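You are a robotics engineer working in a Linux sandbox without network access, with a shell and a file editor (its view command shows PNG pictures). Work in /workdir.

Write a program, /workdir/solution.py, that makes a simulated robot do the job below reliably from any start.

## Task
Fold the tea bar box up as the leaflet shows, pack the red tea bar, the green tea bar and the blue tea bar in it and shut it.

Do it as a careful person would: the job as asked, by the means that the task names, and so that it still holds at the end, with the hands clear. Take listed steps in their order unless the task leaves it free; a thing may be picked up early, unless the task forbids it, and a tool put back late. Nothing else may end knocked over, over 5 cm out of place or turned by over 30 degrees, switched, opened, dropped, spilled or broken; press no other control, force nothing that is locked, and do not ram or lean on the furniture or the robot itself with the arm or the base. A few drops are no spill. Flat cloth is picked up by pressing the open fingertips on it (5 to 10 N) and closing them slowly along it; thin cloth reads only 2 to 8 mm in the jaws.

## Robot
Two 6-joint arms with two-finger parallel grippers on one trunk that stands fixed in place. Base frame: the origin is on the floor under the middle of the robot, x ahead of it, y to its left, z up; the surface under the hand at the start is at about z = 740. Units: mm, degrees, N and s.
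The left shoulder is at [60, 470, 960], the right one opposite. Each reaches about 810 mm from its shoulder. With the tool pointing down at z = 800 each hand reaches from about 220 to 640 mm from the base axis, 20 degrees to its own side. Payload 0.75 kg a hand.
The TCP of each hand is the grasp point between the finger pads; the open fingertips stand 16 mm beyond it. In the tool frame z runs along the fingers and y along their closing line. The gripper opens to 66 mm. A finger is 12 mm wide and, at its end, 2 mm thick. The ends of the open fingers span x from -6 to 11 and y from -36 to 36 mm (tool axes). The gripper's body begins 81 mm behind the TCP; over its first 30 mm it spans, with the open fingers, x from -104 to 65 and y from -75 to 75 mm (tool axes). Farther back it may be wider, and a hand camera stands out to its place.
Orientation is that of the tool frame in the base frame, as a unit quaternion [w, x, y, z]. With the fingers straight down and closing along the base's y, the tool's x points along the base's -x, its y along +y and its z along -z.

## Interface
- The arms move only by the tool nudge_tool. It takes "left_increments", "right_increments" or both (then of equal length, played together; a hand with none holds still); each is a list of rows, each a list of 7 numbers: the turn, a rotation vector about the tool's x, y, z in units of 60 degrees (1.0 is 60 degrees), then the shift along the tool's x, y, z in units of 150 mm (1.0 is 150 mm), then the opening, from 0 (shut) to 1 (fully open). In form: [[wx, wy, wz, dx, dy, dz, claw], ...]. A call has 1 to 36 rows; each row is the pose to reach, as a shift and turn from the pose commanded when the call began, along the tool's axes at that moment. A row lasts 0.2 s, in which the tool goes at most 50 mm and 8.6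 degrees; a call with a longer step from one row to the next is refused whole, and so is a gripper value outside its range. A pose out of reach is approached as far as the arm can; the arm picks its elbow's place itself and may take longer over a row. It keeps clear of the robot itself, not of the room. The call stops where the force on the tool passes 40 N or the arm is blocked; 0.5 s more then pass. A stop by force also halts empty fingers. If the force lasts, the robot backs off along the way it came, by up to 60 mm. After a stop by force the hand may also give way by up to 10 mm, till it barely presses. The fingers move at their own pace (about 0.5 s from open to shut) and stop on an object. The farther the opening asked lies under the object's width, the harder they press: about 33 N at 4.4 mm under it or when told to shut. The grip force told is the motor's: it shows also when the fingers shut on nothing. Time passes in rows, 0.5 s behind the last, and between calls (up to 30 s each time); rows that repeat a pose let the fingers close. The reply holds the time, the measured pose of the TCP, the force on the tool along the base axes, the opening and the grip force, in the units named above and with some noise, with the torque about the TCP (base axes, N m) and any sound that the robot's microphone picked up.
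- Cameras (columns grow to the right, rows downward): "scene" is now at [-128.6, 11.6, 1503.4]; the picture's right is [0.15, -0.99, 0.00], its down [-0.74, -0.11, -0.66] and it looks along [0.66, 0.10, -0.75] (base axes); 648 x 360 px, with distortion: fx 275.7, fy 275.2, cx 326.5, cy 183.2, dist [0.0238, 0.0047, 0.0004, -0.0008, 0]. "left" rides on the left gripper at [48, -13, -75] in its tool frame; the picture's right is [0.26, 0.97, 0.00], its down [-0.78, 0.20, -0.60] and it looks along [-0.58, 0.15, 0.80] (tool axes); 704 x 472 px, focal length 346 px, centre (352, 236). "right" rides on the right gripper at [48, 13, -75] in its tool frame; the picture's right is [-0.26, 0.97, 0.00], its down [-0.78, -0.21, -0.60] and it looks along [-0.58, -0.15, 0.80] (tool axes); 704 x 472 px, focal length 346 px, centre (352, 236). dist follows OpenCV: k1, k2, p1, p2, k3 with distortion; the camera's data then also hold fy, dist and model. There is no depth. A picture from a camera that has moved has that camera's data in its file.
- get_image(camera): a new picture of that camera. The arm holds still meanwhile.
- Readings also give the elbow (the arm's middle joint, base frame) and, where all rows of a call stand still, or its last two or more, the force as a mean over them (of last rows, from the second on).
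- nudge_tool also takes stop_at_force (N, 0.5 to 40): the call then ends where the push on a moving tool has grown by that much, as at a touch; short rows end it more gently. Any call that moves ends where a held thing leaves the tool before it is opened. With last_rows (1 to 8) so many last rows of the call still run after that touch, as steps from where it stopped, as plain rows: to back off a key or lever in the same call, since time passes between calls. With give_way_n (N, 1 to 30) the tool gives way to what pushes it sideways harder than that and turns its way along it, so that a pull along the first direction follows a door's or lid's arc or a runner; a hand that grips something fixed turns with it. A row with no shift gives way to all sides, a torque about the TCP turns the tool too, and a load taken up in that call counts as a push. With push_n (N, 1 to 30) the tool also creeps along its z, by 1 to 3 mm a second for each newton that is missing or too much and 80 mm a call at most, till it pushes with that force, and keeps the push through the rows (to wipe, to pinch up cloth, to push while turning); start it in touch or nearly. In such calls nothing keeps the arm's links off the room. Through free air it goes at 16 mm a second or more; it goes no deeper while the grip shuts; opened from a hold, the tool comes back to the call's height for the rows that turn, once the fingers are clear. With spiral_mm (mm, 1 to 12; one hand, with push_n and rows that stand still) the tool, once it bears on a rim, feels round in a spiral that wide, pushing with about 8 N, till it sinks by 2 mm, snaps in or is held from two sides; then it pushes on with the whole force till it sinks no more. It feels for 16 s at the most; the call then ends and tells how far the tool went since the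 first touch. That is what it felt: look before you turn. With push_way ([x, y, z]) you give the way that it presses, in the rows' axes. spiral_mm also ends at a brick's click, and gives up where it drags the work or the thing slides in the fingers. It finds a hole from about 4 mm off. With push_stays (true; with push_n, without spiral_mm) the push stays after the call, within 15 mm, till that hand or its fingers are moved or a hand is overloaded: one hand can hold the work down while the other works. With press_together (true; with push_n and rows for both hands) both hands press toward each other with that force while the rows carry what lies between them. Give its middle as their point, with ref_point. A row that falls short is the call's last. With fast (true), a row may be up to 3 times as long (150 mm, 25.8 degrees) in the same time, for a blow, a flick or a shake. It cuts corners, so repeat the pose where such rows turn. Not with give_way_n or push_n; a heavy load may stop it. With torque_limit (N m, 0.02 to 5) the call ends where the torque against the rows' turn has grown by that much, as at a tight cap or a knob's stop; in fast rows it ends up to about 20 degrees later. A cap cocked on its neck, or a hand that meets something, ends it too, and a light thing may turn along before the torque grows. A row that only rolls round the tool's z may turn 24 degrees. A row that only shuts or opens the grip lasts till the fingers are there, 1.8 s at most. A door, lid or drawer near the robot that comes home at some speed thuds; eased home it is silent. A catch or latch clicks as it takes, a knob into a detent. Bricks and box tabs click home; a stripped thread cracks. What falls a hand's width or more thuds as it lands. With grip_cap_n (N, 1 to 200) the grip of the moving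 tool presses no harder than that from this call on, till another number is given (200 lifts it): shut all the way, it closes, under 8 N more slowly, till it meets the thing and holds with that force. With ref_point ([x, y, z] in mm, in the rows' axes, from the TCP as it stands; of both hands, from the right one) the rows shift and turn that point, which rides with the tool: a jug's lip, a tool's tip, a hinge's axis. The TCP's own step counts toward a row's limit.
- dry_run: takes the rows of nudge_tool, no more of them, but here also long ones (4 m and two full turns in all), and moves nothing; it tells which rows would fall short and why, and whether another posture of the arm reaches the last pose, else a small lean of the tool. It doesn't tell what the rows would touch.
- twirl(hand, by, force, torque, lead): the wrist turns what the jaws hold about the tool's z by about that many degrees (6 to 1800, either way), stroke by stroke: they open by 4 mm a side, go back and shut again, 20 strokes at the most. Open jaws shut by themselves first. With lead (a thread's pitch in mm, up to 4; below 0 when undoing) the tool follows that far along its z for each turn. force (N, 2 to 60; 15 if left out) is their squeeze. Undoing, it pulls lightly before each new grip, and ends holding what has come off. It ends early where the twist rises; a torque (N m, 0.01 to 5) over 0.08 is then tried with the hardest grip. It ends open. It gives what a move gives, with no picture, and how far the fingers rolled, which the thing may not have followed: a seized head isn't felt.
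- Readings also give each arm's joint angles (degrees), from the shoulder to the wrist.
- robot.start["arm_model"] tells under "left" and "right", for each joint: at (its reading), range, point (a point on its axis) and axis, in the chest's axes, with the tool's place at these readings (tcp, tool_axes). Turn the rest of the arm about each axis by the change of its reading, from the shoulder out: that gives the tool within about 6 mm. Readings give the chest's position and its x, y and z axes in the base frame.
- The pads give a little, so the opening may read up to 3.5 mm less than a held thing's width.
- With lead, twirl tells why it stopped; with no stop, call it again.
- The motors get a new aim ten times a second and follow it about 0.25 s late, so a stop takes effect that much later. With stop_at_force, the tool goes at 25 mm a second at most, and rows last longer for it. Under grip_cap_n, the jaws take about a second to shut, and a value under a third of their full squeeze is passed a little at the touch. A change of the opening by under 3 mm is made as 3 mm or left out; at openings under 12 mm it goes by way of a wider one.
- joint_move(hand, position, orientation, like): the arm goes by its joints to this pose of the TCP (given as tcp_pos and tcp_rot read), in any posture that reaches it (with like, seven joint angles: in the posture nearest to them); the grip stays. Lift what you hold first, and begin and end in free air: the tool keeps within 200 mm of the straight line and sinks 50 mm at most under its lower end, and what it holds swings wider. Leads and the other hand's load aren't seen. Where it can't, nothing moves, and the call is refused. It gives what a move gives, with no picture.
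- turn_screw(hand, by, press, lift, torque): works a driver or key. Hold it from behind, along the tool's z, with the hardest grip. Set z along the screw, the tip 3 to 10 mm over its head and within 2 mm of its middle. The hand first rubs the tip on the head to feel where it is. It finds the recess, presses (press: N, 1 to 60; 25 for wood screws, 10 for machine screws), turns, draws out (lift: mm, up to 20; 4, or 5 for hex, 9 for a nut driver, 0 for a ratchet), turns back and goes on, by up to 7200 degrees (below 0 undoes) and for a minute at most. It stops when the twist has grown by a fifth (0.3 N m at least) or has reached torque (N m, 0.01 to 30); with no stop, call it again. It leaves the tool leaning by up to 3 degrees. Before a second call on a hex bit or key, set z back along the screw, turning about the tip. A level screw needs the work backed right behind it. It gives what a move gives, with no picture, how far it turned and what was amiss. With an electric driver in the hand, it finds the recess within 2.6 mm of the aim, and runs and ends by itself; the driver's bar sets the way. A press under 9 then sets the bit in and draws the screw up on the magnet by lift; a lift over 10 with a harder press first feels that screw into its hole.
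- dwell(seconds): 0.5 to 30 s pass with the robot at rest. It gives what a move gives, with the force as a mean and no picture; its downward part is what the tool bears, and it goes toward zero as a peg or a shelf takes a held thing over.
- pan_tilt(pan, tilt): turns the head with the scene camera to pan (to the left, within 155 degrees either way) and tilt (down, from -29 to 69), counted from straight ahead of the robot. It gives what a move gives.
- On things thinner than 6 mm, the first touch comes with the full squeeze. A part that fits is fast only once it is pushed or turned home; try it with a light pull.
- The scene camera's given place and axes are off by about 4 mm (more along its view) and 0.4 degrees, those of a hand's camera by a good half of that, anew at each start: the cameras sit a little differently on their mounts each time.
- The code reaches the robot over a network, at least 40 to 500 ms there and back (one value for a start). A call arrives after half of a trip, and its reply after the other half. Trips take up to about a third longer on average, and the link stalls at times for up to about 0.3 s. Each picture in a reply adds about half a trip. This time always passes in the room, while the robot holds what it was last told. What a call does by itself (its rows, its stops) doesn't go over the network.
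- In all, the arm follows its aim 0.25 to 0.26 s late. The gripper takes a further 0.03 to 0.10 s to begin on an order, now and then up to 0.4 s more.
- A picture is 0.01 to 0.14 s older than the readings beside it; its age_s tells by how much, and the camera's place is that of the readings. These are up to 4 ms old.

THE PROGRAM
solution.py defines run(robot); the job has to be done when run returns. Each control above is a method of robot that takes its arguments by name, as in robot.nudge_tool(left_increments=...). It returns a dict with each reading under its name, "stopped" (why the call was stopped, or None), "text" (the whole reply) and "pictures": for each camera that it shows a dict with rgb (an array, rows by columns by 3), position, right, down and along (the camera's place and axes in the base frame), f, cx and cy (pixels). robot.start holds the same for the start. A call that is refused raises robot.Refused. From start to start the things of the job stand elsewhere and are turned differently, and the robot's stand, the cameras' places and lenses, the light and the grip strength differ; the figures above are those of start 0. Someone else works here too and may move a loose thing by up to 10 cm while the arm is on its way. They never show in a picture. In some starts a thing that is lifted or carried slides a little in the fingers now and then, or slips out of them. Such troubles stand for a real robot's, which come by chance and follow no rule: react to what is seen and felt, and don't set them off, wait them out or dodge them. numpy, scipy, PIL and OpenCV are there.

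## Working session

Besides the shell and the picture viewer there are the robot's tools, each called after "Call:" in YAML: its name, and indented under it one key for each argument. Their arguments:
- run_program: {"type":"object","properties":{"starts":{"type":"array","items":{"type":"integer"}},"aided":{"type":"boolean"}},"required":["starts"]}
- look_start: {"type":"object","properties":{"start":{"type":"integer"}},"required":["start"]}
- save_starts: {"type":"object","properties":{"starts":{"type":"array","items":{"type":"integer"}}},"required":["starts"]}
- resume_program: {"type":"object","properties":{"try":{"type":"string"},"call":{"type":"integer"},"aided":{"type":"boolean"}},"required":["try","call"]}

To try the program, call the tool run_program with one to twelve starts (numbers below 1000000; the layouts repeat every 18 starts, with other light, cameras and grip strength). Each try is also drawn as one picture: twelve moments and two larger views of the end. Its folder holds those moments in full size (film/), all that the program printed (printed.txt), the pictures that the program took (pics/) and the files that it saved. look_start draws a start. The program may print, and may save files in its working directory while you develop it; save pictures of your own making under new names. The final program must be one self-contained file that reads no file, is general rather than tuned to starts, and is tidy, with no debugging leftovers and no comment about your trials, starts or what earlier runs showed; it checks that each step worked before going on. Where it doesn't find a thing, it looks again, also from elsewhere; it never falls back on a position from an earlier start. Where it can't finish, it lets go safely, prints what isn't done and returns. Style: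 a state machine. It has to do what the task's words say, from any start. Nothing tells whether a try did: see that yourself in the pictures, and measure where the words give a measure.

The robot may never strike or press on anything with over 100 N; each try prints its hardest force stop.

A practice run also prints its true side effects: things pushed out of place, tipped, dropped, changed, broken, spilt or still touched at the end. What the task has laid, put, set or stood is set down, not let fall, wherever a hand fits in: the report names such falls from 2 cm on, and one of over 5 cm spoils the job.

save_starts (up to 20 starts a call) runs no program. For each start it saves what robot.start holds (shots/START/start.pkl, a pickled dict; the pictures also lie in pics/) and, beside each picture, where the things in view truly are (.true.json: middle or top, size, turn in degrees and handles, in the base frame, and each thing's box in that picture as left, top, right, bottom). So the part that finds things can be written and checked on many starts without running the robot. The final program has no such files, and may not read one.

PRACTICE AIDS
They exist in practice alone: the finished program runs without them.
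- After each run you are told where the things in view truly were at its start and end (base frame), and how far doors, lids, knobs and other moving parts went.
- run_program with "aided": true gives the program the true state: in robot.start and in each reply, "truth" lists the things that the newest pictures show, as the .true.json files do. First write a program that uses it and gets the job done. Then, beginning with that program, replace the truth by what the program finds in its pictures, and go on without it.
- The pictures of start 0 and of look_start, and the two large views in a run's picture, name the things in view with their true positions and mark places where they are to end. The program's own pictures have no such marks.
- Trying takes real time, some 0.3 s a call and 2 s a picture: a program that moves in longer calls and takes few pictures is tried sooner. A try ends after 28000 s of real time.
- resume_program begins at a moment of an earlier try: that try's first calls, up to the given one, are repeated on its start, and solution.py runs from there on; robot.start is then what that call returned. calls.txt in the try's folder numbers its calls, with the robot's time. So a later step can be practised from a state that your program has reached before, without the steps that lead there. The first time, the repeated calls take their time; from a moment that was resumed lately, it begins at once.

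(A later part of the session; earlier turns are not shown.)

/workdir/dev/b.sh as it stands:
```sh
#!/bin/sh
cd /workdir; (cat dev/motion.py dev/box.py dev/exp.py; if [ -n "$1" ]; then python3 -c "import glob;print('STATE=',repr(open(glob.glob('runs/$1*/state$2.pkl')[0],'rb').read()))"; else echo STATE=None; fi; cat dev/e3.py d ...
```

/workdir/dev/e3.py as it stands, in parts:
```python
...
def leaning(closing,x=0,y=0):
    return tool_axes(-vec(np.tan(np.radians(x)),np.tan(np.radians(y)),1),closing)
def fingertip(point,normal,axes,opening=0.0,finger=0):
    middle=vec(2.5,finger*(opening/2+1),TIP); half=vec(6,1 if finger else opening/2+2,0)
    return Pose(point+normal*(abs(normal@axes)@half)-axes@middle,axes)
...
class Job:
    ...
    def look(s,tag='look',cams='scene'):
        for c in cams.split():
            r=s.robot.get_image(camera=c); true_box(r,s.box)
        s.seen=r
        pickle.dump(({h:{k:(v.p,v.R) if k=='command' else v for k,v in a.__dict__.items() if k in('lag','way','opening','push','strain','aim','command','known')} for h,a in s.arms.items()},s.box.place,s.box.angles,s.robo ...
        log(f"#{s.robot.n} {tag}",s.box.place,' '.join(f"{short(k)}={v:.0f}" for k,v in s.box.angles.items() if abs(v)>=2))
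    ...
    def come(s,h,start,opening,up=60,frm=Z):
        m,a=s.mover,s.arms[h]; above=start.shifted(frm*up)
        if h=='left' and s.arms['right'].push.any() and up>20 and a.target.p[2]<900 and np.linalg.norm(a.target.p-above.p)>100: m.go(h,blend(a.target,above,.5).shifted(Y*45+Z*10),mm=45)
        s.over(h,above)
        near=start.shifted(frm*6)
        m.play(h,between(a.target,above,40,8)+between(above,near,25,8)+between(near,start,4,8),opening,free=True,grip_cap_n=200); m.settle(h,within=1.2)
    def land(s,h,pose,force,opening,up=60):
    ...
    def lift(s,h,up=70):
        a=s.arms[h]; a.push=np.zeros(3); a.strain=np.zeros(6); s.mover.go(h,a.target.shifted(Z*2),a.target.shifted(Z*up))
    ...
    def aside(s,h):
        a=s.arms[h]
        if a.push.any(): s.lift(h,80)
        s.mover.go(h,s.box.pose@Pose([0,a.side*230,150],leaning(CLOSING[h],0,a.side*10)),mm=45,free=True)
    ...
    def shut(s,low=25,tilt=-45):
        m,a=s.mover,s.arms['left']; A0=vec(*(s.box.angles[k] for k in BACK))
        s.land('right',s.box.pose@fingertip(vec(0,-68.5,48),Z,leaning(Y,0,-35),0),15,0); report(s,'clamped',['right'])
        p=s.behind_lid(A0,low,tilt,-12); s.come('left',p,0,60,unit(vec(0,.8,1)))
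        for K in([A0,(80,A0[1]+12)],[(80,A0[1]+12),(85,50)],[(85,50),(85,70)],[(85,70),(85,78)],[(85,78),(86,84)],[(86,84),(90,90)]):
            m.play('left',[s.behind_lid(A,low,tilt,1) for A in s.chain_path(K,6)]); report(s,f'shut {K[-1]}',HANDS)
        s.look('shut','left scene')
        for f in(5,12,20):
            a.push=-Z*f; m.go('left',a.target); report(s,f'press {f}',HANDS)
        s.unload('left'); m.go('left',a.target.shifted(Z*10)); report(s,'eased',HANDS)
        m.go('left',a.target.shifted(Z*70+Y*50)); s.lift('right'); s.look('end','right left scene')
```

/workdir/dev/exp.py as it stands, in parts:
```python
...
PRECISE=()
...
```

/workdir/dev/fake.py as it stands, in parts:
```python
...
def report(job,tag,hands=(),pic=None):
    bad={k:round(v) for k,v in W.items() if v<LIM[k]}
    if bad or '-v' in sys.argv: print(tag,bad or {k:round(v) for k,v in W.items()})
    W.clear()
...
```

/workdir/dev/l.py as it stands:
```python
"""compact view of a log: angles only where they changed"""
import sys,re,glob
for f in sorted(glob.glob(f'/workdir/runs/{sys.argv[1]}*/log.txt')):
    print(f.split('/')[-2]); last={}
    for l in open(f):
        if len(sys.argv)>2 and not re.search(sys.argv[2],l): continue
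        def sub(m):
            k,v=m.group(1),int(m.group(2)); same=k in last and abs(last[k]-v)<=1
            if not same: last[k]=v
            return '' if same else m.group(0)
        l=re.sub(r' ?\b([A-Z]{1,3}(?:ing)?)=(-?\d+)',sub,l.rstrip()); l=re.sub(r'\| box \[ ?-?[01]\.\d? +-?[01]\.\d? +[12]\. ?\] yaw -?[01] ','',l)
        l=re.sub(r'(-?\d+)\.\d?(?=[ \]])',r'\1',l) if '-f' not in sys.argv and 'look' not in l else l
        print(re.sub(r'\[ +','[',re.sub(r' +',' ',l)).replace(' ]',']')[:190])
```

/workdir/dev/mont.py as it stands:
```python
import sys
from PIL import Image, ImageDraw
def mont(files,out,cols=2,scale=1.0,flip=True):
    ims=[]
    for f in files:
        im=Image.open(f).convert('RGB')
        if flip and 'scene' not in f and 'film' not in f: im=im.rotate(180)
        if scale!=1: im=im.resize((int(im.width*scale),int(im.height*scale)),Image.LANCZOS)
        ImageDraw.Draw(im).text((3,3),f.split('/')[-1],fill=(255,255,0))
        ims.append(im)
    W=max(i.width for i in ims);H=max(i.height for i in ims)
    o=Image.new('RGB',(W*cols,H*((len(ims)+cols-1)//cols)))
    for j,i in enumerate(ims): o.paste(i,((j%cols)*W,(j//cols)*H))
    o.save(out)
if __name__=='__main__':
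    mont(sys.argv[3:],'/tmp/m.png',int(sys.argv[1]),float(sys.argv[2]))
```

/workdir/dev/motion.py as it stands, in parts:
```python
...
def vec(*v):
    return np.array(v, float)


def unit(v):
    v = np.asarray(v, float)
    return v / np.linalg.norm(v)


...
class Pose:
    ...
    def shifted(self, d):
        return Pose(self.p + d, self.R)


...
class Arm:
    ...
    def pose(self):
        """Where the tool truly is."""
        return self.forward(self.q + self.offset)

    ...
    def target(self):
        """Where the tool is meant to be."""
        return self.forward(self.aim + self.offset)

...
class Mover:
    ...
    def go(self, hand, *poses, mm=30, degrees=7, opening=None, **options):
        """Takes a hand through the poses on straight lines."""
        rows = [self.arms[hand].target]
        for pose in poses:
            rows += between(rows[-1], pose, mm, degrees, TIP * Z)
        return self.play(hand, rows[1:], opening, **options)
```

```bash
cd /workdir; python3 dev/l.py 050
```

```text
050_start4
533 #319 hold: FW=89 WT=83 IW=96 F=99 NS=90 NBE=92 NWing=98 FS=90 FBE=94 FWing=99 | r tip [0 -22 2] e [0 2 -0] F [2 2 23] w 58.8
539 #322 wing gripped: NWing=104 | l tip [-77 190 16] e [0 -1 0] F [-0 1 4] w 3.4
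542 #323 lid lifted: BW=34 L=23 | l tip [-77 136 99] e [0 4 -0] F [-2 6 1] w 3.2
545 #324 lid eased: BW=12 L=10 | l tip [-77 179 53] e [0 -0 0] F [1 -2 -1] w 3.4
#326 look [371.2 -61.9 -2.5] NFE=90 NWing=98 FFE=90
555 #328 lid up: BW=61 L=30 | l tip [1 93 150] e [-0 4 -0] F [-1 3 -0] w 0.0
557 #329 slid: BW=72 L=25 | l tip [5 79 97] e [2 3 -0] F [0 1 1] w 0.0
563 #333 wall up 0 i2: BW=88 L=13 | l tip [4 73 47] e [1 -1 1] F [-0 2 3] w 0.0
#335 look [371. -61.8 -2.5] BW=41
#339 look [371.1 -62.2 -2.5]
580 #343 at bar: | r tip [43 -209 4] e [0 0 -0] F [0 0 -0] w 58.9
582 #344 gripped: | r tip [44 -209 6] e [1 -0 1] F [-0 0 0] w 37.5
592 #351 placed: | r tip [-50 -2 12] e [0 -1 -1] F [0 -0 0] w 37.5
594 #352 released: | r tip [-51 -2 10] e [-0 -1 -2] F [-0 -0 0] w 43.2
#355 packed [371 -62 -2]
[array([-52.2, 1.9, 12]), array([227.3, -26.8, 9]), array([153.6, -149.2, 9])]
600 #357 at bar: | r tip [155 -151 5] e [0 -0 0] F [2 0 -1] w 60.2
603 #358 gripped: | r tip [155 -149 6] e [-0 1 1] F [1 0 -0] w 37.5
613 #365 placed: | r tip [50 -0 13] e [0 -0 -0] F [-2 -2 0] w 37.5
614 #366 released: | r tip [52 1 14] e [1 1 -0] F [-1 -0 -0] w 43.2
#369 packed [370 -62 -2]
[array([-52 , 2.1, 12]), array([227.5, -27 , 9]), array([51.1, 1.5, 12])]
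623 #374 at bar: | r tip [227 -26 9] e [-0 3 0] F [3 3 1] w 47.7
627 #375 gripped: | r tip [227 -33 7] e [-0 -4 -0] F [-0 -0 0] w 0.0
629 #376 slid: | r tip [156 -87 8] e [2 -2 0] F [2 2 -2] w 0.0
#378 look [370.9 -62.3 -2.4]
bar now [422 -63 752]
636 #381 at bar: BW=39 | box [14 2 1] yaw -3 | r tip [51 -0 4] e [0 0 -0] F [2 3 -1] w 59.6
638 #382 gripped: | box [14 2 1] yaw -3 | r tip [54 -5 4] e [3 -4 -0] F [0 1 0] w 37.6
644 #385 placed: | box [1 1 1] yaw -4 | r tip [2 -8 3] e [2 -3 -1] F [0 -0 1] w 37.7
645 #386 released: | box [1 1 1] yaw -4 | r tip [1 -7 3] e [1 -2 -1] F [1 0 0] w 43.3
#389 packed [371 -61 -6]
[array([-58.2, 0.9, 12]), array([214 , 77.9, 9]), array([-0.5, -2.9, 12])]
#391 look [371.8 -61.1 -6.1]
664 #401 clamped: | r tip [-21 -99 3] e [-23 -30 -45] F [0 1 0] w 0.0
672 #403 shut (80, np.float64(23.5)): BW=82 L=20 | l tip [1 58 151] e [-1 2 -1] F [-2 3 0] w 0 | r tip [-22 -99 2] e [-25 -31 -47] F [0 0 1] w 0.0
674 #404 shut (85, 50): BW=91 L=40 | l tip [3 3 125] e [0 3 0] F [-1 3 1] w 0 | r tip [-23 -100 1] e [-25 -31 -47] F [-0 -0 0] w 0.0
676 #405 shut (85, 70): L=62 | l tip [3 -21 96] e [0 1 1] F [-1 1 1] w 0 | r tip [-23 -100 1] e [-25 -31 -47] F [-0 -1 0] w 0.0
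678 #406 shut (85, 78): L=71 | l tip [2 -27 82] e [0 0 1] F [-3 3 1] w 0 | r tip [-23 -100 1] e [-25 -31 -47] F [0 -0 1] w 0.0
679 #407 shut (86, 84): L=77 | box [1 -2 1] yaw -1 | l tip [3 -31 71] e [1 0 4] F [-3 3 3] w 0 | r tip [-23 -100 1] e [-26 -31 -47] F [0 0 0] w 0.0
681 #408 shut (90, 90): | box [7 -13 1] yaw -1 | l tip [9 -42 70] e [6 -4 21] F [-3 5 12] w 0 | r tip [-23 -100 1] e [-26 -32 -47] F [0 -0 0] w 0.0
#410 shut [377 -75 -7]
683 #411 press 5: | l tip [2 -29 70] e [6 -4 21] F [-2 3 19] w 0 | r tip [-29 -87 1] e [-25 -32 -48] F [0 0 0] w 0.0
684 #412 press 12: | l tip [2 -29 70] e [6 -4 21] F [-1 0 21] w 0 | r tip [-29 -88 0] e [-25 -32 -48] F [1 0 0] w 0.0
685 #413 press 20: NWing=100 | l tip [2 -29 69] e [7 -4 20] F [-1 2 32] w 0 | r tip [-29 -88 0] e [-25 -32 -48] F [0 0 0] w 0.0
688 #415 eased: | l tip [0 -24 70] e [4 -0 10] F [3 -2 0] w 0 | r tip [-30 -87 1] e [-26 -32 -48] F [-0 -1 5] w 0.0
#420 end [381 -64 -5] BW=72 L=56 NWing=98 FBE=91
```

```bash
cd /workdir; ls runs/050_start4/pics/*.png runs/050_start4/*.pkl; python3 dev/mont.py 2 1 runs/050_start4/pics/409_left.png runs/050_start4/pics/410_scene.png runs/050_start4/pics/418_right.png runs/050_start4/pics/388_right.png
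```

```text
runs/050_start4/pics/368_scene.png
runs/050_start4/pics/383_scene.png
runs/050_start4/pics/392_scene.png
runs/050_start4/pics/396_scene.png
runs/050_start4/pics/411_right.png
runs/050_start4/pics/412_scene.png
runs/050_start4/pics/425_right.png
runs/050_start4/pics/426_scene.png
runs/050_start4/pics/435_scene.png
runs/050_start4/pics/445_right.png
runs/050_start4/pics/446_scene.png
runs/050_start4/pics/448_scene.png
runs/050_start4/pics/466_left.png
runs/050_start4/pics/467_scene.png
runs/050_start4/pics/475_right.png
runs/050_start4/pics/476_left.png
runs/050_start4/pics/477_scene.png
runs/050_start4/state326.pkl
runs/050_start4/state335.pkl
runs/050_start4/state339.pkl
runs/050_start4/state355.pkl
runs/050_start4/state369.pkl
runs/050_start4/state378.pkl
runs/050_start4/state389.pkl
runs/050_start4/state391.pkl
runs/050_start4/state410.pkl
runs/050_start4/state420.pklTraceback (most recent call last):
  File "/workdir/dev/mont.py", line 16, in <module>
    mont(sys.argv[3:],'/tmp/m.png',int(sys.argv[1]),float(sys.argv[2]))
    ~~~~^^^^^^^^^^^^^^^^^^^^^^^^^^^^^^^^^^^^^^^^^^^^^^^^^^^^^^^^^^^^^^^
  File "/workdir/dev/mont.py", line 6, in mont
    im=Image.open(f).convert('RGB')
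       ~~~~~~~~~~^^^
    fp = builtins.open(filename, "rb")
FileNotFoundError: [Errno 2] No such file or directory: 'runs/050_start4/pics/409_left.png'
```

View /tmp/m.png

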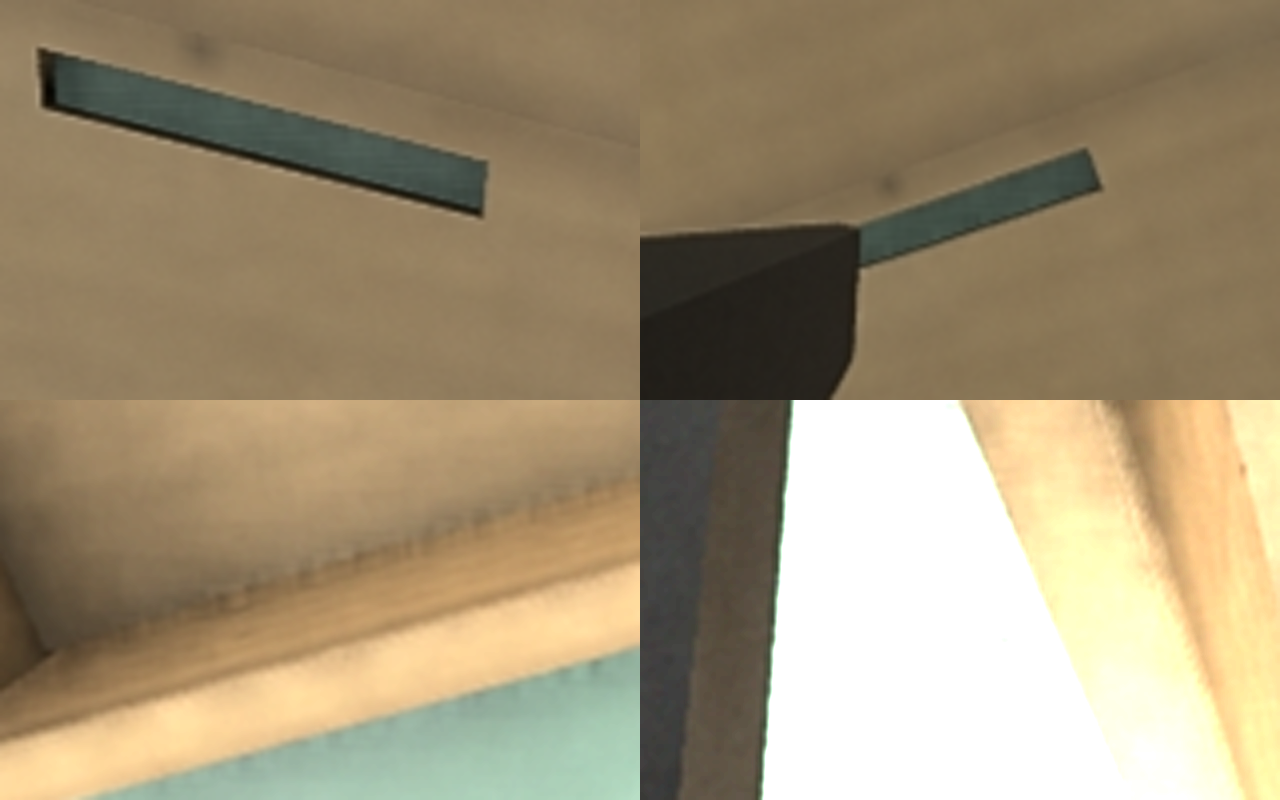

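```bash
cd /workdir; tail -3 runs/050_start4/calls.txt | cut -c1-150; grep -n "get_image" runs/050_start4/calls.txt | tail -17 | cut -c1-100 | tr '\n' ';'; python3 dev/mont.py 2 1 runs/050_start4/pics/466_left.png runs/050_start4/pics/467_scene.png runs/050_start4/pics/475_right.png runs/050_start4/pics/445_right.png
```

```text
418 691.4 s get_image
419 691.7 s get_image
420 692.0 s get_image
312:312 519.2 s get_image;326:326 547.2 s get_image;335:335 566.4 s get_image;339:339 574.5 s get_image;354:354 595.5 s get_image;355:355 595.8 s get_image;368:368 616.0 s get_image;369:369 616.4 s get_image;378:378 631.3 s get_image;388:388 647.1 s get_image;389:389 647.5 s get_image;391:391 649.9 s get_image;409:409 681.3 s get_image;410:410 681.6 s get_image;418:418 691.4 s get_image;419:419 691.7 s get_image;420:420 692.0 s get_image;
```

View /tmp/m.png

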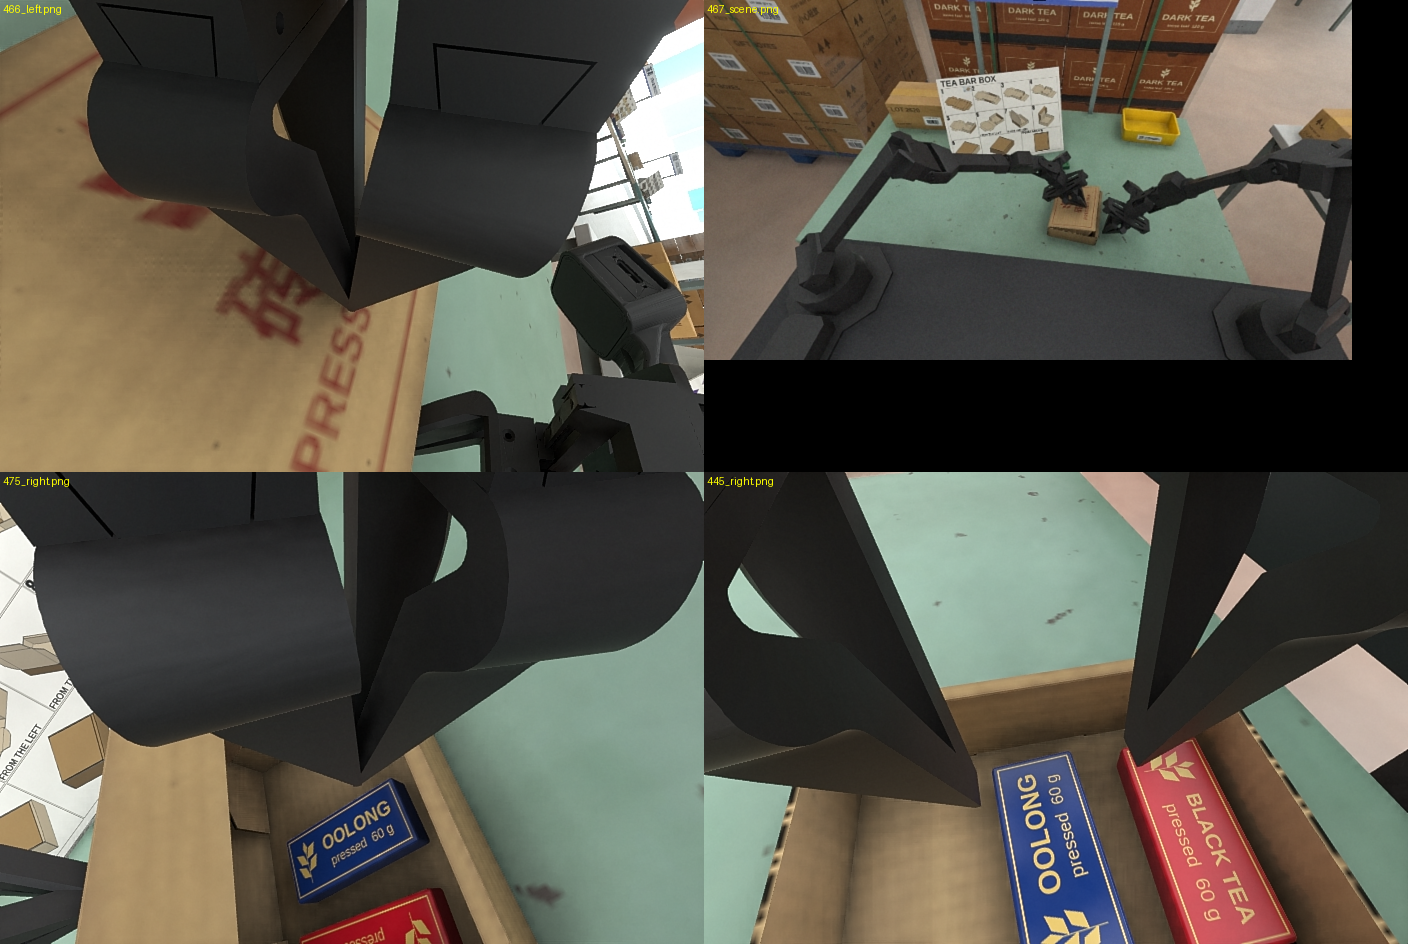

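```bash
cd /workdir; sed -n '/^370 /,/^378 /p' runs/050_start4/printed.txt; ls runs/050_start4/film; python3 - <<'E'
from PIL import Image
a=[Image.open(f'runs/050_start4/pics/{n}_scene.png').crop((280,100,520,260)).resize((720,480),Image.BICUBIC) for n in (426,435)]
m=Image.new('RGB',(1440,480)); m.paste(a[0],(0,0)); m.paste(a[1],(720,0)); m.save('/tmp/m.png')
E
```

```text
370 nudge_tool ['right_increments'] [0.0, 0.0, 0.6] [-4.9, -3.2, 0.3] [378.9, 170.3, 889.3] [594.7, -118.4, 762.1] 
371 nudge_tool ['right_increments'] [-1.4, 0.3, -0.3] [4.4, 1.9, -1.2] [378.9, 170.3, 889.2] [594.1, -117.4, 762.1] 
372 nudge_tool ['right_increments'] [-1.0, 0.6, 0.2] [-3.4, -3.6, 1.5] [378.9, 170.3, 889.2] [591.4, -113.3, 762.0] 
373 nudge_tool ['right_increments'] [-0.6, 0.1, 0.0] [-1.6, 0.5, 2.4] [378.9, 170.3, 889.2] [592.1, -111.1, 762.3] 
374 nudge_tool ['right_increments'] [-1.3, 0.8, 0.7] [3.5, 3.4, 1.8] [378.9, 170.3, 889.2] [591.8, -111.3, 762.1] 
375 nudge_tool ['right_increments'] [-0.3, -0.4, 0.0] [-0.9, -0.6, 0.6] [378.9, 170.3, 889.1] [591.5, -118.2, 760.8] 
376 nudge_tool ['right_increments'] [1.3, -0.3, -0.2] [2.4, 2.2, -2.1] [379.3, 170.0, 889.1] [517.0, -168.5, 761.6] 
377 nudge_tool ['right_increments'] [0.9, 0.1, -0.4] [-1.0, -0.1, -1.1] [379.2, 170.0, 889.0] [516.2, -170.4, 800.0] 
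379 nudge_tool ['right_increments'] [-0.4, -1.2, -0.3] [-0.6, 0.4, 3.2] [379.1, 170.1, 888.9] [420.2, -72.5, 762.3] 
380 nudge_tool ['right_increments'] [0.5, 0.0, 0.3] [-4.1, -1.7, 1.7] [379.2, 170.0, 889.0] [419.4, -73.0, 759.9] 
381 nudge_tool ['right_increments'] [1.2, -1.2, -0.5] [2.1, 3.2, -1.0] [379.1, 170.0, 889.0] [422.2, -74.3, 760.1] 
382 nudge_tool ['right_increments'] [0.4, -0.1, 0.2] [0.8, 1.6, 0.0] [379.0, 170.0, 888.9] [425.0, -79.1, 760.4] 
383 nudge_tool ['right_increments'] [-0.3, -0.4, -0.5] [0.1, 1.2, -1.7] [379.0, 170.0, 888.9] [423.4, -80.9, 847.7] 
384 nudge_tool ['right_increments'] [0.9, 0.0, 0.5] [2.3, 3.2, -1.4] [379.0, 170.0, 888.9] [371.2, -77.0, 830.4] 
385 nudge_tool ['right_increments'] [-0.2, -0.6, -0.2] [0.4, -0.4, 1.3] [378.9, 170.0, 888.8] [373.4, -79.5, 759.6] 
386 nudge_tool ['right_increments'] [0.0, -0.4, 0.1] [1.1, 0.4, 0.1] [378.9, 170.0, 888.8] [372.1, -78.7, 759.6] 
387 nudge_tool ['right_increments'] [-0.1, -0.4, -0.6] [0.0, 0.3, -1.3] [378.9, 170.0, 888.8] [370.2, -78.6, 831.2] 
390 nudge_tool ['right_increments'] [0.4, 1.2, -0.8] [1.9, 1.1, -0.4] [378.8, 170.0, 888.8] [342.9, -298.6, 890.9] 
392 nudge_tool ['right_increments'] [0.3, 0.7, 0.1] [1.0, 1.1, 0.9] [378.8, 170.0, 888.7] [364.3, -144.4, 806.3] 
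393 nudge_tool ['right_increments'] [-0.2, 0.3, 0.4] [0.9, 1.5, -0.8] [378.8, 170.0, 888.7] [364.9, -141.7, 809.8] 
394 nudge_tool ['right_increments'] [0.3, 0.3, 0.8] [-1.4, -1.8, 0.5] [378.8, 170.0, 888.7] [362.9, -143.3, 808.0] 
395 nudge_tool ['right_increments'] [0.3, -0.5, -0.7] [-1.8, -0.9, 0.4] [378.7, 170.0, 888.7] [363.3, -143.0, 806.2] 
396 nudge_tool ['right_increments'] [-0.2, 0.0, -0.7] [1.2, 1.8, -1.9] [378.7, 170.0, 888.7] [363.2, -143.0, 806.6] 
397 nudge_tool ['right_increments'] [0.2, 0.2, -0.8] [0.0, -2.0, 4.5] [378.7, 170.0, 888.7] [363.0, -143.5, 800.1] 
398 nudge_tool ['right_increments'] [-0.2, 0.8, -0.5] [0.1, 0.8, -0.6] [378.7, 170.0, 888.7] [357.9, -148.1, 792.2] 
399 nudge_tool ['right_increments'] [-0.4, -0.5, -0.1] [-0.2, 1.0, -0.1] [378.7, 170.0, 888.7] [353.0, -155.0, 779.8] 
400 nudge_tool ['right_increments'] [1.6, 0.1, 0.4] [0.6, -0.4, 0.3] [378.7, 170.0, 888.7] [345.6, -161.3, 768.2] 
401 nudge_tool ['right_increments'] [-0.5, 0.7, 0.3] [0.7, 1.1, 0.4] [378.7, 170.0, 888.7] [338.1, -168.4, 758.3] 
402 nudge_tool ['left_increments'] [-1.8, 1.0, 0.2] [0.1, -0.6, 0.4] [396.5, 149.0, 862.2] [336.9, -168.8, 757.4] 
403 nudge_tool ['left_increments'] [-2.6, 3.3, 0.9] [0.4, 0.8, 1.9] [381.2, 10.9, 903.7] [336.4, -169.1, 757.0] 
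404 nudge_tool ['left_increments'] [-1.5, 4.0, 1.9] [-0.1, -0.5, 0.9] [377.4, -44.0, 878.1] [336.3, -169.2, 756.7] 
405 nudge_tool ['left_increments'] [-1.6, 1.8, 1.7] [-0.3, -1.0, 0.3] [375.3, -68.1, 848.8] [336.1, -169.3, 756.5] 
406 nudge_tool ['left_increments'] [-2.6, 3.6, 1.6] [0.0, -0.7, 1.8] [374.5, -74.7, 834.5] [335.9, -169.4, 756.3] 
407 nudge_tool ['left_increments'] [-3.3, 4.3, 3.4] [0.6, 0.7, 0.7] [374.7, -78.7, 824.1] [335.8, -169.4, 756.2] 
408 nudge_tool ['left_increments'] [-2.4, 5.3, 12.5] [0.2, -0.4, 0.8] [379.2, -89.3, 822.7] [335.6, -169.6, 756.1] 
411 nudge_tool ['left_increments'] [-1.8, 3.6, 19.8] [0.1, 0.4, 0.8] [379.3, -89.6, 822.4] [335.4, -169.6, 755.9] 
412 nudge_tool ['left_increments'] [-1.6, 0.7, 21.9] [1.0, 0.2, 0.6] [379.2, -89.5, 822.3] [335.3, -169.7, 755.8] 
413 nudge_tool ['left_increments'] [-0.8, 2.8, 32.0] [0.3, 0.9, 0.2] [379.4, -89.7, 821.9] [335.3, -169.7, 755.7] 
414 nudge_tool ['left_increments'] [2.6, -3.5, 6.1] [-1.2, -0.8, 4.6] [379.2, -88.4, 822.8] [335.1, -169.6, 755.8] 
415 nudge_tool ['left_increments'] [2.7, -2.4, 0.2] [-1.0, -1.7, 5.1] [377.6, -85.2, 822.7] [334.8, -169.4, 756.0] 
416 nudge_tool ['left_increments'] [2.1, -2.7, -0.8] [-1.6, -2.4, 4.4] [374.3, -33.4, 883.3] [334.8, -169.4, 756.0] 
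417 nudge_tool ['right_increments'] [2.8, -1.6, -1.7] [-0.3, 0.5, -1.2] [373.2, -32.1, 883.6] [361.7, -144.2, 871.9] 
00_474s.png
01_499s.png
02_547s.png
03_547s.png
04_566s.png
05_574s.png
06_616s.png
07_631s.png
08_647s.png
09_650s.png
10_692s.png
11_692s.png
```

View /tmp/m.png

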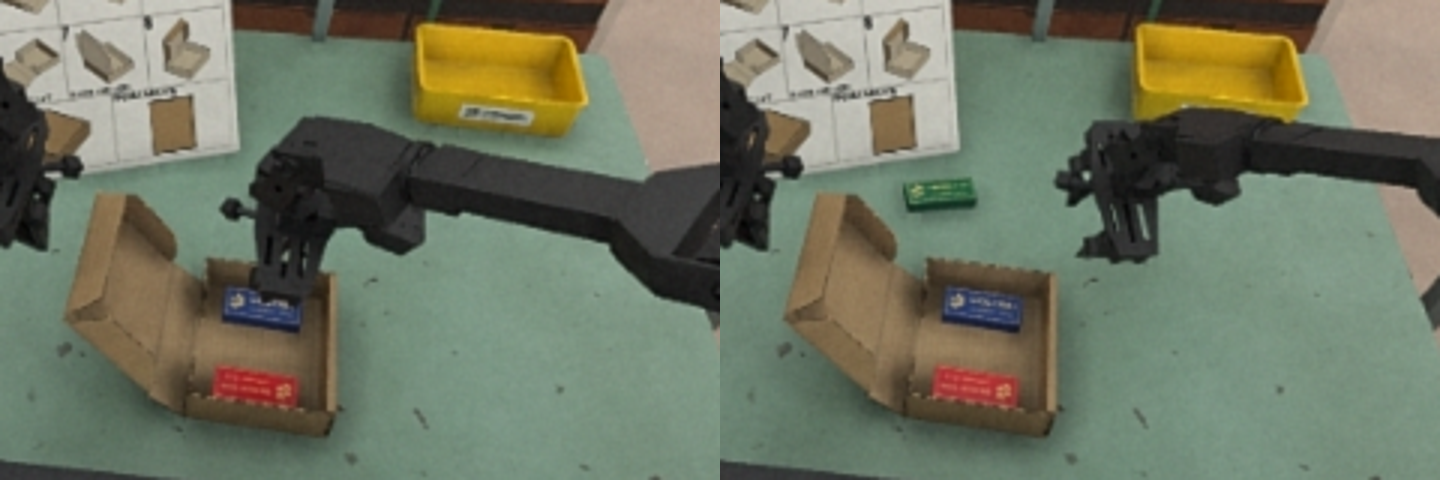

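```bash
cd /workdir; python3 - <<'E'
s=open('dev/e3.py').read()
s=s.replace("s.land('right',s.box.pose@fingertip(vec(0,-68.5,48),Z,leaning(Y,0,-35),0),15,0); report(s,'clamped',['right'])",
"s.come('right',s.box.pose@fingertip(vec(0,-74,32),-Y,leaning(X,0,-35),66),66,50,unit(vec(0,-1,1))); report(s,'braced',['right'])")
s=s.replace("m.go('left',a.target.shifted(Z*70+Y*50)); s.lift('right'); s.look('end','right left scene')","m.go('left',a.target.shifted(Z*90+Y*110)); m.go('right',s.arms['right'].target.shifted(-Y*40+Z*60)); s.look('end','right left scene')")
open('dev/e3.py','w').write(s)
E
cat > dev/r.py <<'E'
def run(robot):
    global PRECISE; PRECISE=('lid','back wall','flap')
    s=Job(robot,4); s.aside('right'); s.look(); s.shut()
E
dev/b.sh 050_start4 369; python3 dev/fake.py | cut -c1-80
```

```text
  -- [370.9 -62.3  -2.4] FW=89 WT=83 IW=96 BW=41 L=12 F=99 NS=90 NFE=90 NBE=92 N
shut (85, 50) {'box': 7}
  -- [370.9 -62.3  -2.4] FW=89 WT=83 IW=96 BW=41 L=12 F=99 NS=90 NFE=90 NBE=92 N
end {'box': 0}
  -- [370.9 -62.3  -2.4] FW=89 WT=83 IW=96 BW=41 L=12 F=99 NS=90 NFE=90 NBE=92 N
```

Call:
resume_program:
  try: "050_start4"
  call: 369
  aided: true

```text
start 4: the program ran to its end; ended at 651 s after 24 calls; force stops 0; side effects: none; picture: runs/051_start4/film.png
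truly, at the start (base frame, mm): tea bar box middle [404.0, 11.0, 741.0], turned -6.0 degrees; tea bar middle [405.0, -271.0, 749.0], turned 91.0 degrees; tea bar box inside top [405.0, 13.0, 743.0], turned -6.0 degrees; tea bar middle [597.0, -99.0, 749.0], turned -78.0 degrees; tea bar middle [518.0, -218.0, 749.0], turned -51.0 degrees; tea bar box left back ear middle [305.0, 115.0, 741.0], turned to 0.0 degrees (shut 90.0, open 0.0); tea bar box back wall middle [414.0, 105.0, 741.0], turned to -0.0 degrees (shut 90.0, open 0.0); tea bar box left side middle [296.0, 22.0, 741.0], turned to 0.0 degrees (shut 90.0, open 0.0); tea bar box left lid wing middle [325.0, 206.0, 741.0], turned to 0.0 degrees (shut 90.0, open 0.0); tea bar box lid middle [423.0, 193.0, 741.0], turned to -0.0 degrees (shut 90.0, open 0.0); tea bar box left front ear middle [286.0, -75.0, 741.0], turned to -0.0 degrees (shut 90.0, open 0.0); tea bar box front wall middle [395.0, -83.0, 741.0], turned to -0.0 degrees (shut 90.0, open 0.0); tea bar box right back ear middle [522.0, 93.0, 741.0], turned to 0.0 degrees (shut 90.0, open 0.0); tea bar box right side middle [513.0, 0.0, 741.0], turned to 0.0 degrees (shut 90.0, open 0.0); tea bar box right lid wing middle [522.0, 186.0, 741.0], turned to 0.0 degrees (shut 90.0, open 0.0); tea bar box lid flap middle [431.0, 277.0, 741.0], turned to 0.0 degrees (shut 90.0, open 0.0)
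truly, at the end (base frame, mm): tea bar box middle [371.0, -64.0, 741.0], turned -2.0 degrees; tea bar middle [320.0, -59.0, 752.0], turned 87.0 degrees; tea bar box inside top [371.0, -62.0, 743.0], turned -2.0 degrees; tea bar middle [597.0, -99.0, 749.0], turned -78.0 degrees; tea bar middle [422.0, -65.0, 752.0], turned -93.0 degrees; tea bar box lid flap middle [373.0, -18.0, 897.0], turned to 99.1 degrees (shut 90.0, open 0.0); tea bar box lid middle [375.0, 17.0, 841.0], turned to 53.9 degrees (shut 90.0, open 0.0); tea bar box wall top middle [368.0, -132.0, 787.0], turned to 83.1 degrees (shut 90.0, open 0.0); tea bar box front wall middle [368.0, -136.0, 764.0], turned to 89.4 degrees (shut 90.0, open 0.0); tea bar box left lid wing middle [295.0, 3.0, 839.0], turned to 98.4 degrees (shut 90.0, open 0.0); tea bar box inner wall middle [368.0, -129.0, 765.0], turned to 95.9 degrees (shut 90.0, open 0.0); tea bar box back wall middle [375.0, 21.0, 759.0], turned to 52.2 degrees (shut 90.0, open 0.0); tea bar box left side middle [285.0, -60.0, 764.0], turned to 89.9 degrees (shut 90.0, open 0.0); tea bar box right side middle [458.0, -68.0, 764.0], turned to 89.9 degrees (shut 90.0, open 0.0); leaflet middle [703.0, 202.0, 873.0], turned -71.0 degrees
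truly, parts that move: tea bar box left back ear turns from 90 (shut) to 0 (open) degrees: 0 at the start, 0 to 91.7 on the way, 88.7 at the end; tea bar box back wall turns from 90 (shut) to 0 (open) degrees: -0 at the start, -0.1 to 90.7 on the way, 52.2 at the end; tea bar box left side turns from 90 (shut) to 0 (open) degrees: 0 at the start, 0 to 89.9 on the way, 89.9 at the end; tea bar box left lid wing turns from 90 (shut) to 0 (open) degrees: 0 at the start, 0 to 104.3 on the way, 98.4 at the end; tea bar box lid turns from 90 (shut) to 0 (open) degrees: -0 at the start, -0 to 92.5 on the way, 53.9 at the end; tea bar box left front ear turns from 90 (shut) to 0 (open) degrees: -0 at the start, -0 to -0 on the way, -0 at the end; tea bar box front wall turns from 90 (shut) to 0 (open) degrees: -0 at the start, -0 to 89.4 on the way, 89.4 at the end; tea bar box right back ear turns from 90 (shut) to 0 (open) degrees: 0 at the start, 0 to 93.8 on the way, 88.8 at the end
370 nudge_tool ['right_increments'] [-0.4, 0.4, 0.0] [2.0, 1.3, -0.6] [378.9, 170.2, 889.3] [357.6, -297.7, 890.0] 
372 nudge_tool ['right_increments'] [0.6, 0.6, 0.0] [-1.5, -0.4, 1.0] [378.9, 170.2, 889.2] [367.7, -156.2, 785.6] 
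373 nudge_tool ['right_increments'] [0.0, -0.3, 0.4] [1.9, 0.1, -1.2] [378.9, 170.2, 889.2] [367.2, -154.1, 786.6] 
374 nudge_tool ['right_increments'] [-0.6, 0.4, -0.7] [0.3, 0.8, 0.3] [378.9, 170.2, 889.2] [364.8, -155.0, 784.4] 
375 nudge_tool ['left_increments'] [-1.2, 1.2, 0.9] [0.1, 0.3, 0.3] [382.6, 143.9, 867.2] [363.8, -156.4, 783.3] 
376 nudge_tool ['left_increments'] [-1.8, 2.7, 0.2] [1.1, 0.9, 0.9] [377.3, 9.6, 903.4] [363.6, -156.8, 782.9] 
377 nudge_tool ['left_increments'] [-2.2, 3.3, 0.8] [0.1, 0.5, 1.0] [376.4, -45.3, 878.5] [363.5, -156.9, 782.9] 
378 nudge_tool ['left_increments'] [-2.6, 1.6, 1.8] [-0.1, -1.1, 0.7] [375.7, -69.2, 849.1] [363.4, -157.1, 782.7] 
379 nudge_tool ['left_increments'] [-0.9, 2.9, 2.7] [-0.6, 0.3, 0.2] [375.2, -75.6, 835.2] [363.3, -157.3, 782.5] 
380 nudge_tool ['left_increments'] [-2.0, 3.3, 1.3] [-0.2, -0.1, 0.3] [375.2, -79.6, 821.6] [363.3, -157.4, 782.4] 
381 nudge_tool ['left_increments'] [-1.9, 2.8, 1.6] [-1.2, 0.9, 0.7] [375.6, -83.7, 802.1] [363.2, -157.4, 781.8] 
384 nudge_tool ['left_increments'] [0.4, 0.0, 4.5] [0.2, 0.0, 1.2] [374.7, -82.5, 797.1] [363.2, -157.6, 781.7] 
385 nudge_tool ['left_increments'] [-0.2, 0.1, 12.8] [0.3, -0.4, 0.7] [374.7, -82.5, 796.8] [363.2, -157.7, 781.6] 
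386 nudge_tool ['left_increments'] [2.4, -1.9, 18.6] [-0.3, 0.5, 0.1] [374.7, -82.5, 796.7] [363.1, -157.7, 781.5] 
387 nudge_tool ['left_increments'] [1.6, -1.7, -1.7] [1.0, -0.7, 1.0] [374.6, -83.4, 802.5] [363.1, -157.8, 781.4] 
388 nudge_tool ['left_increments'] [1.3, -1.5, -0.7] [-0.2, -0.1, 0.8] [374.7, -83.1, 812.5] [363.1, -157.9, 781.4] 
389 nudge_tool ['left_increments'] [1.9, -1.8, -1.3] [0.5, 0.6, 1.3] [373.9, 24.7, 904.9] [363.2, -158.2, 781.5] 
390 nudge_tool ['right_increments'] [2.7, -1.6, -1.5] [1.9, 1.2, -1.1] [373.3, 25.4, 904.4] [363.7, -197.0, 843.3]
```

```bash
cd /workdir; cut -c1-220 runs/051*/log.txt | sed 's/FW=89 WT=83 IW=96//; s/NS=90 NBE=92//; s/FS=90//'
```

```text
#371 look [371.1 -62.2  -2.5]  BW=41 L=12 F=99 NS=90 NFE=90 NBE=92 NWing=98  FFE=90 FBE=94 FWing=99
624 #374 braced:  L=12.1 F=99.3  NWing=98  FBE=94 FWing=99 | box [-0.1  0.2  1. ] yaw -0 | r tip [ -0.6 -80.4  30.3] e [-0.6  0.6 -0.3] F [0.3 0.8 0.3] w 66.0 
631 #376 shut (80, np.float64(24.1)):  BW=81.8 L=19.7 F=99.3 NS=90 NWing=98  FBE=94 FWing=99 | box [-0.1  0.2  1. ] yaw -0 | l tip [  2.4  57.9 151.1] e [-0.1  2.6 -1.1] F [-1.9  2.6  0.2] w 0.0 | r
633 #377 shut (85, 50):  BW=90.7 L=40.1 F=99.3 NS=90 NWing=98  FBE=94 FWing=99 | box [-0.  -1.8  1. ] yaw -0 | l tip [  3.5   2.7 126.4] e [1.  2.6 1.2] F [-2.3  3.2  0.8] w 0.0 | r tip [ -1.8 -82.4
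635 #378 shut (85, 70):  BW=90.6 L=61.5 F=99.3 NS=90 NWing=98  FBE=94 FWing=99 | box [-0.  -1.8  1. ] yaw 1 | l tip [  3.5 -21.3  97.1] e [1.  1.  2.4] F [-2.7  1.5  1.8] w 0.0 | r tip [ -1.9 -82.6 
637 #379 shut (85, 78):  BW=90.6 L=70.2 F=99.3 NS=90 NWing=98  FBE=94 FWing=99 | box [-0.  -1.8  1. ] yaw 1 | l tip [  3.2 -27.6  83.2] e [0.7 0.5 2.6] F [-1.   2.9  2.7] w 0.0 | r tip [ -2.  -82.8 
638 #380 shut (86, 84):  BW=90.6 L=78.3 F=99.3 NS=90 NWing=98  FBE=94 FWing=99 | box [-0.  -1.8  1. ] yaw 1 | l tip [  3.3 -31.6  69.5] e [0.8 0.7 1.7] F [-2.1  3.2  1.3] w 0.0 | r tip [ -2.  -82.9 
640 #381 shut (90, 90):  BW=90.6 L=89.7 F=99.2 NS=90 NWing=98  FBE=94 FWing=99 | box [-0.  -1.8  1. ] yaw 1 | l tip [  3.8 -35.6  49.9] e [1.3 1.9 0.9] F [-2.   2.7  1.6] w 0.0 | r tip [ -2.1 -82.9 
#383 shut [371.2 -64.2  -2.4]  BW=91 L=90 F=99 NS=90 NFE=90 NBE=92 NWing=98  FFE=90 FBE=94 FWing=99
642 #384 press 5:  BW=90.6 L=92.5 F=99.2  NWing=98  FBE=94 FWing=99 | box [-0.2  0.2  1. ] yaw 0 | l tip [  2.5 -32.3  44.8] e [ 0.3  3.2 -4.2] F [0.4 0.  4.5] w 0.0 | r tip [ -2.4 -81.1
643 #385 press 12:  BW=90.6 L=92.5 F=99.3  NWing=98  FBE=94 FWing=99 | box [-0.2  0.2  1. ] yaw 0 | l tip [  2.6 -32.3  44.5] e [ 0.3  3.2 -4.5] F [-0.2  0.1 12.8] w 0.0 | r tip [ -2.5 -
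644 #386 press 20:  BW=90.7 L=92.5 F=99.6  NWing=98  FBE=94 FWing=99 | box [-0.2  0.2  1. ] yaw 0 | l tip [  2.6 -32.3  44.4] e [ 0.3  3.2 -4.6] F [ 2.5 -1.8 18.6] w 0.0 | r tip [ -2.6 -
647 #388 eased:  BW=89.4 L=85.0 F=99.2  NWing=98  FBE=94 FWing=99 | box [-0.2  0.2  1. ] yaw 0 | l tip [  2.6 -33.   60.3] e [ 0.4  2.5 -0.2] F [ 1.4 -1.4 -0.7] w 0.0 | r tip [ -2.5 -81.
#393 end [371.2 -64.   -2.4]  BW=52 L=54 F=99 NS=90 NFE=90 NBE=92 NWing=98  FFE=90 FBE=94 FWing=99
```

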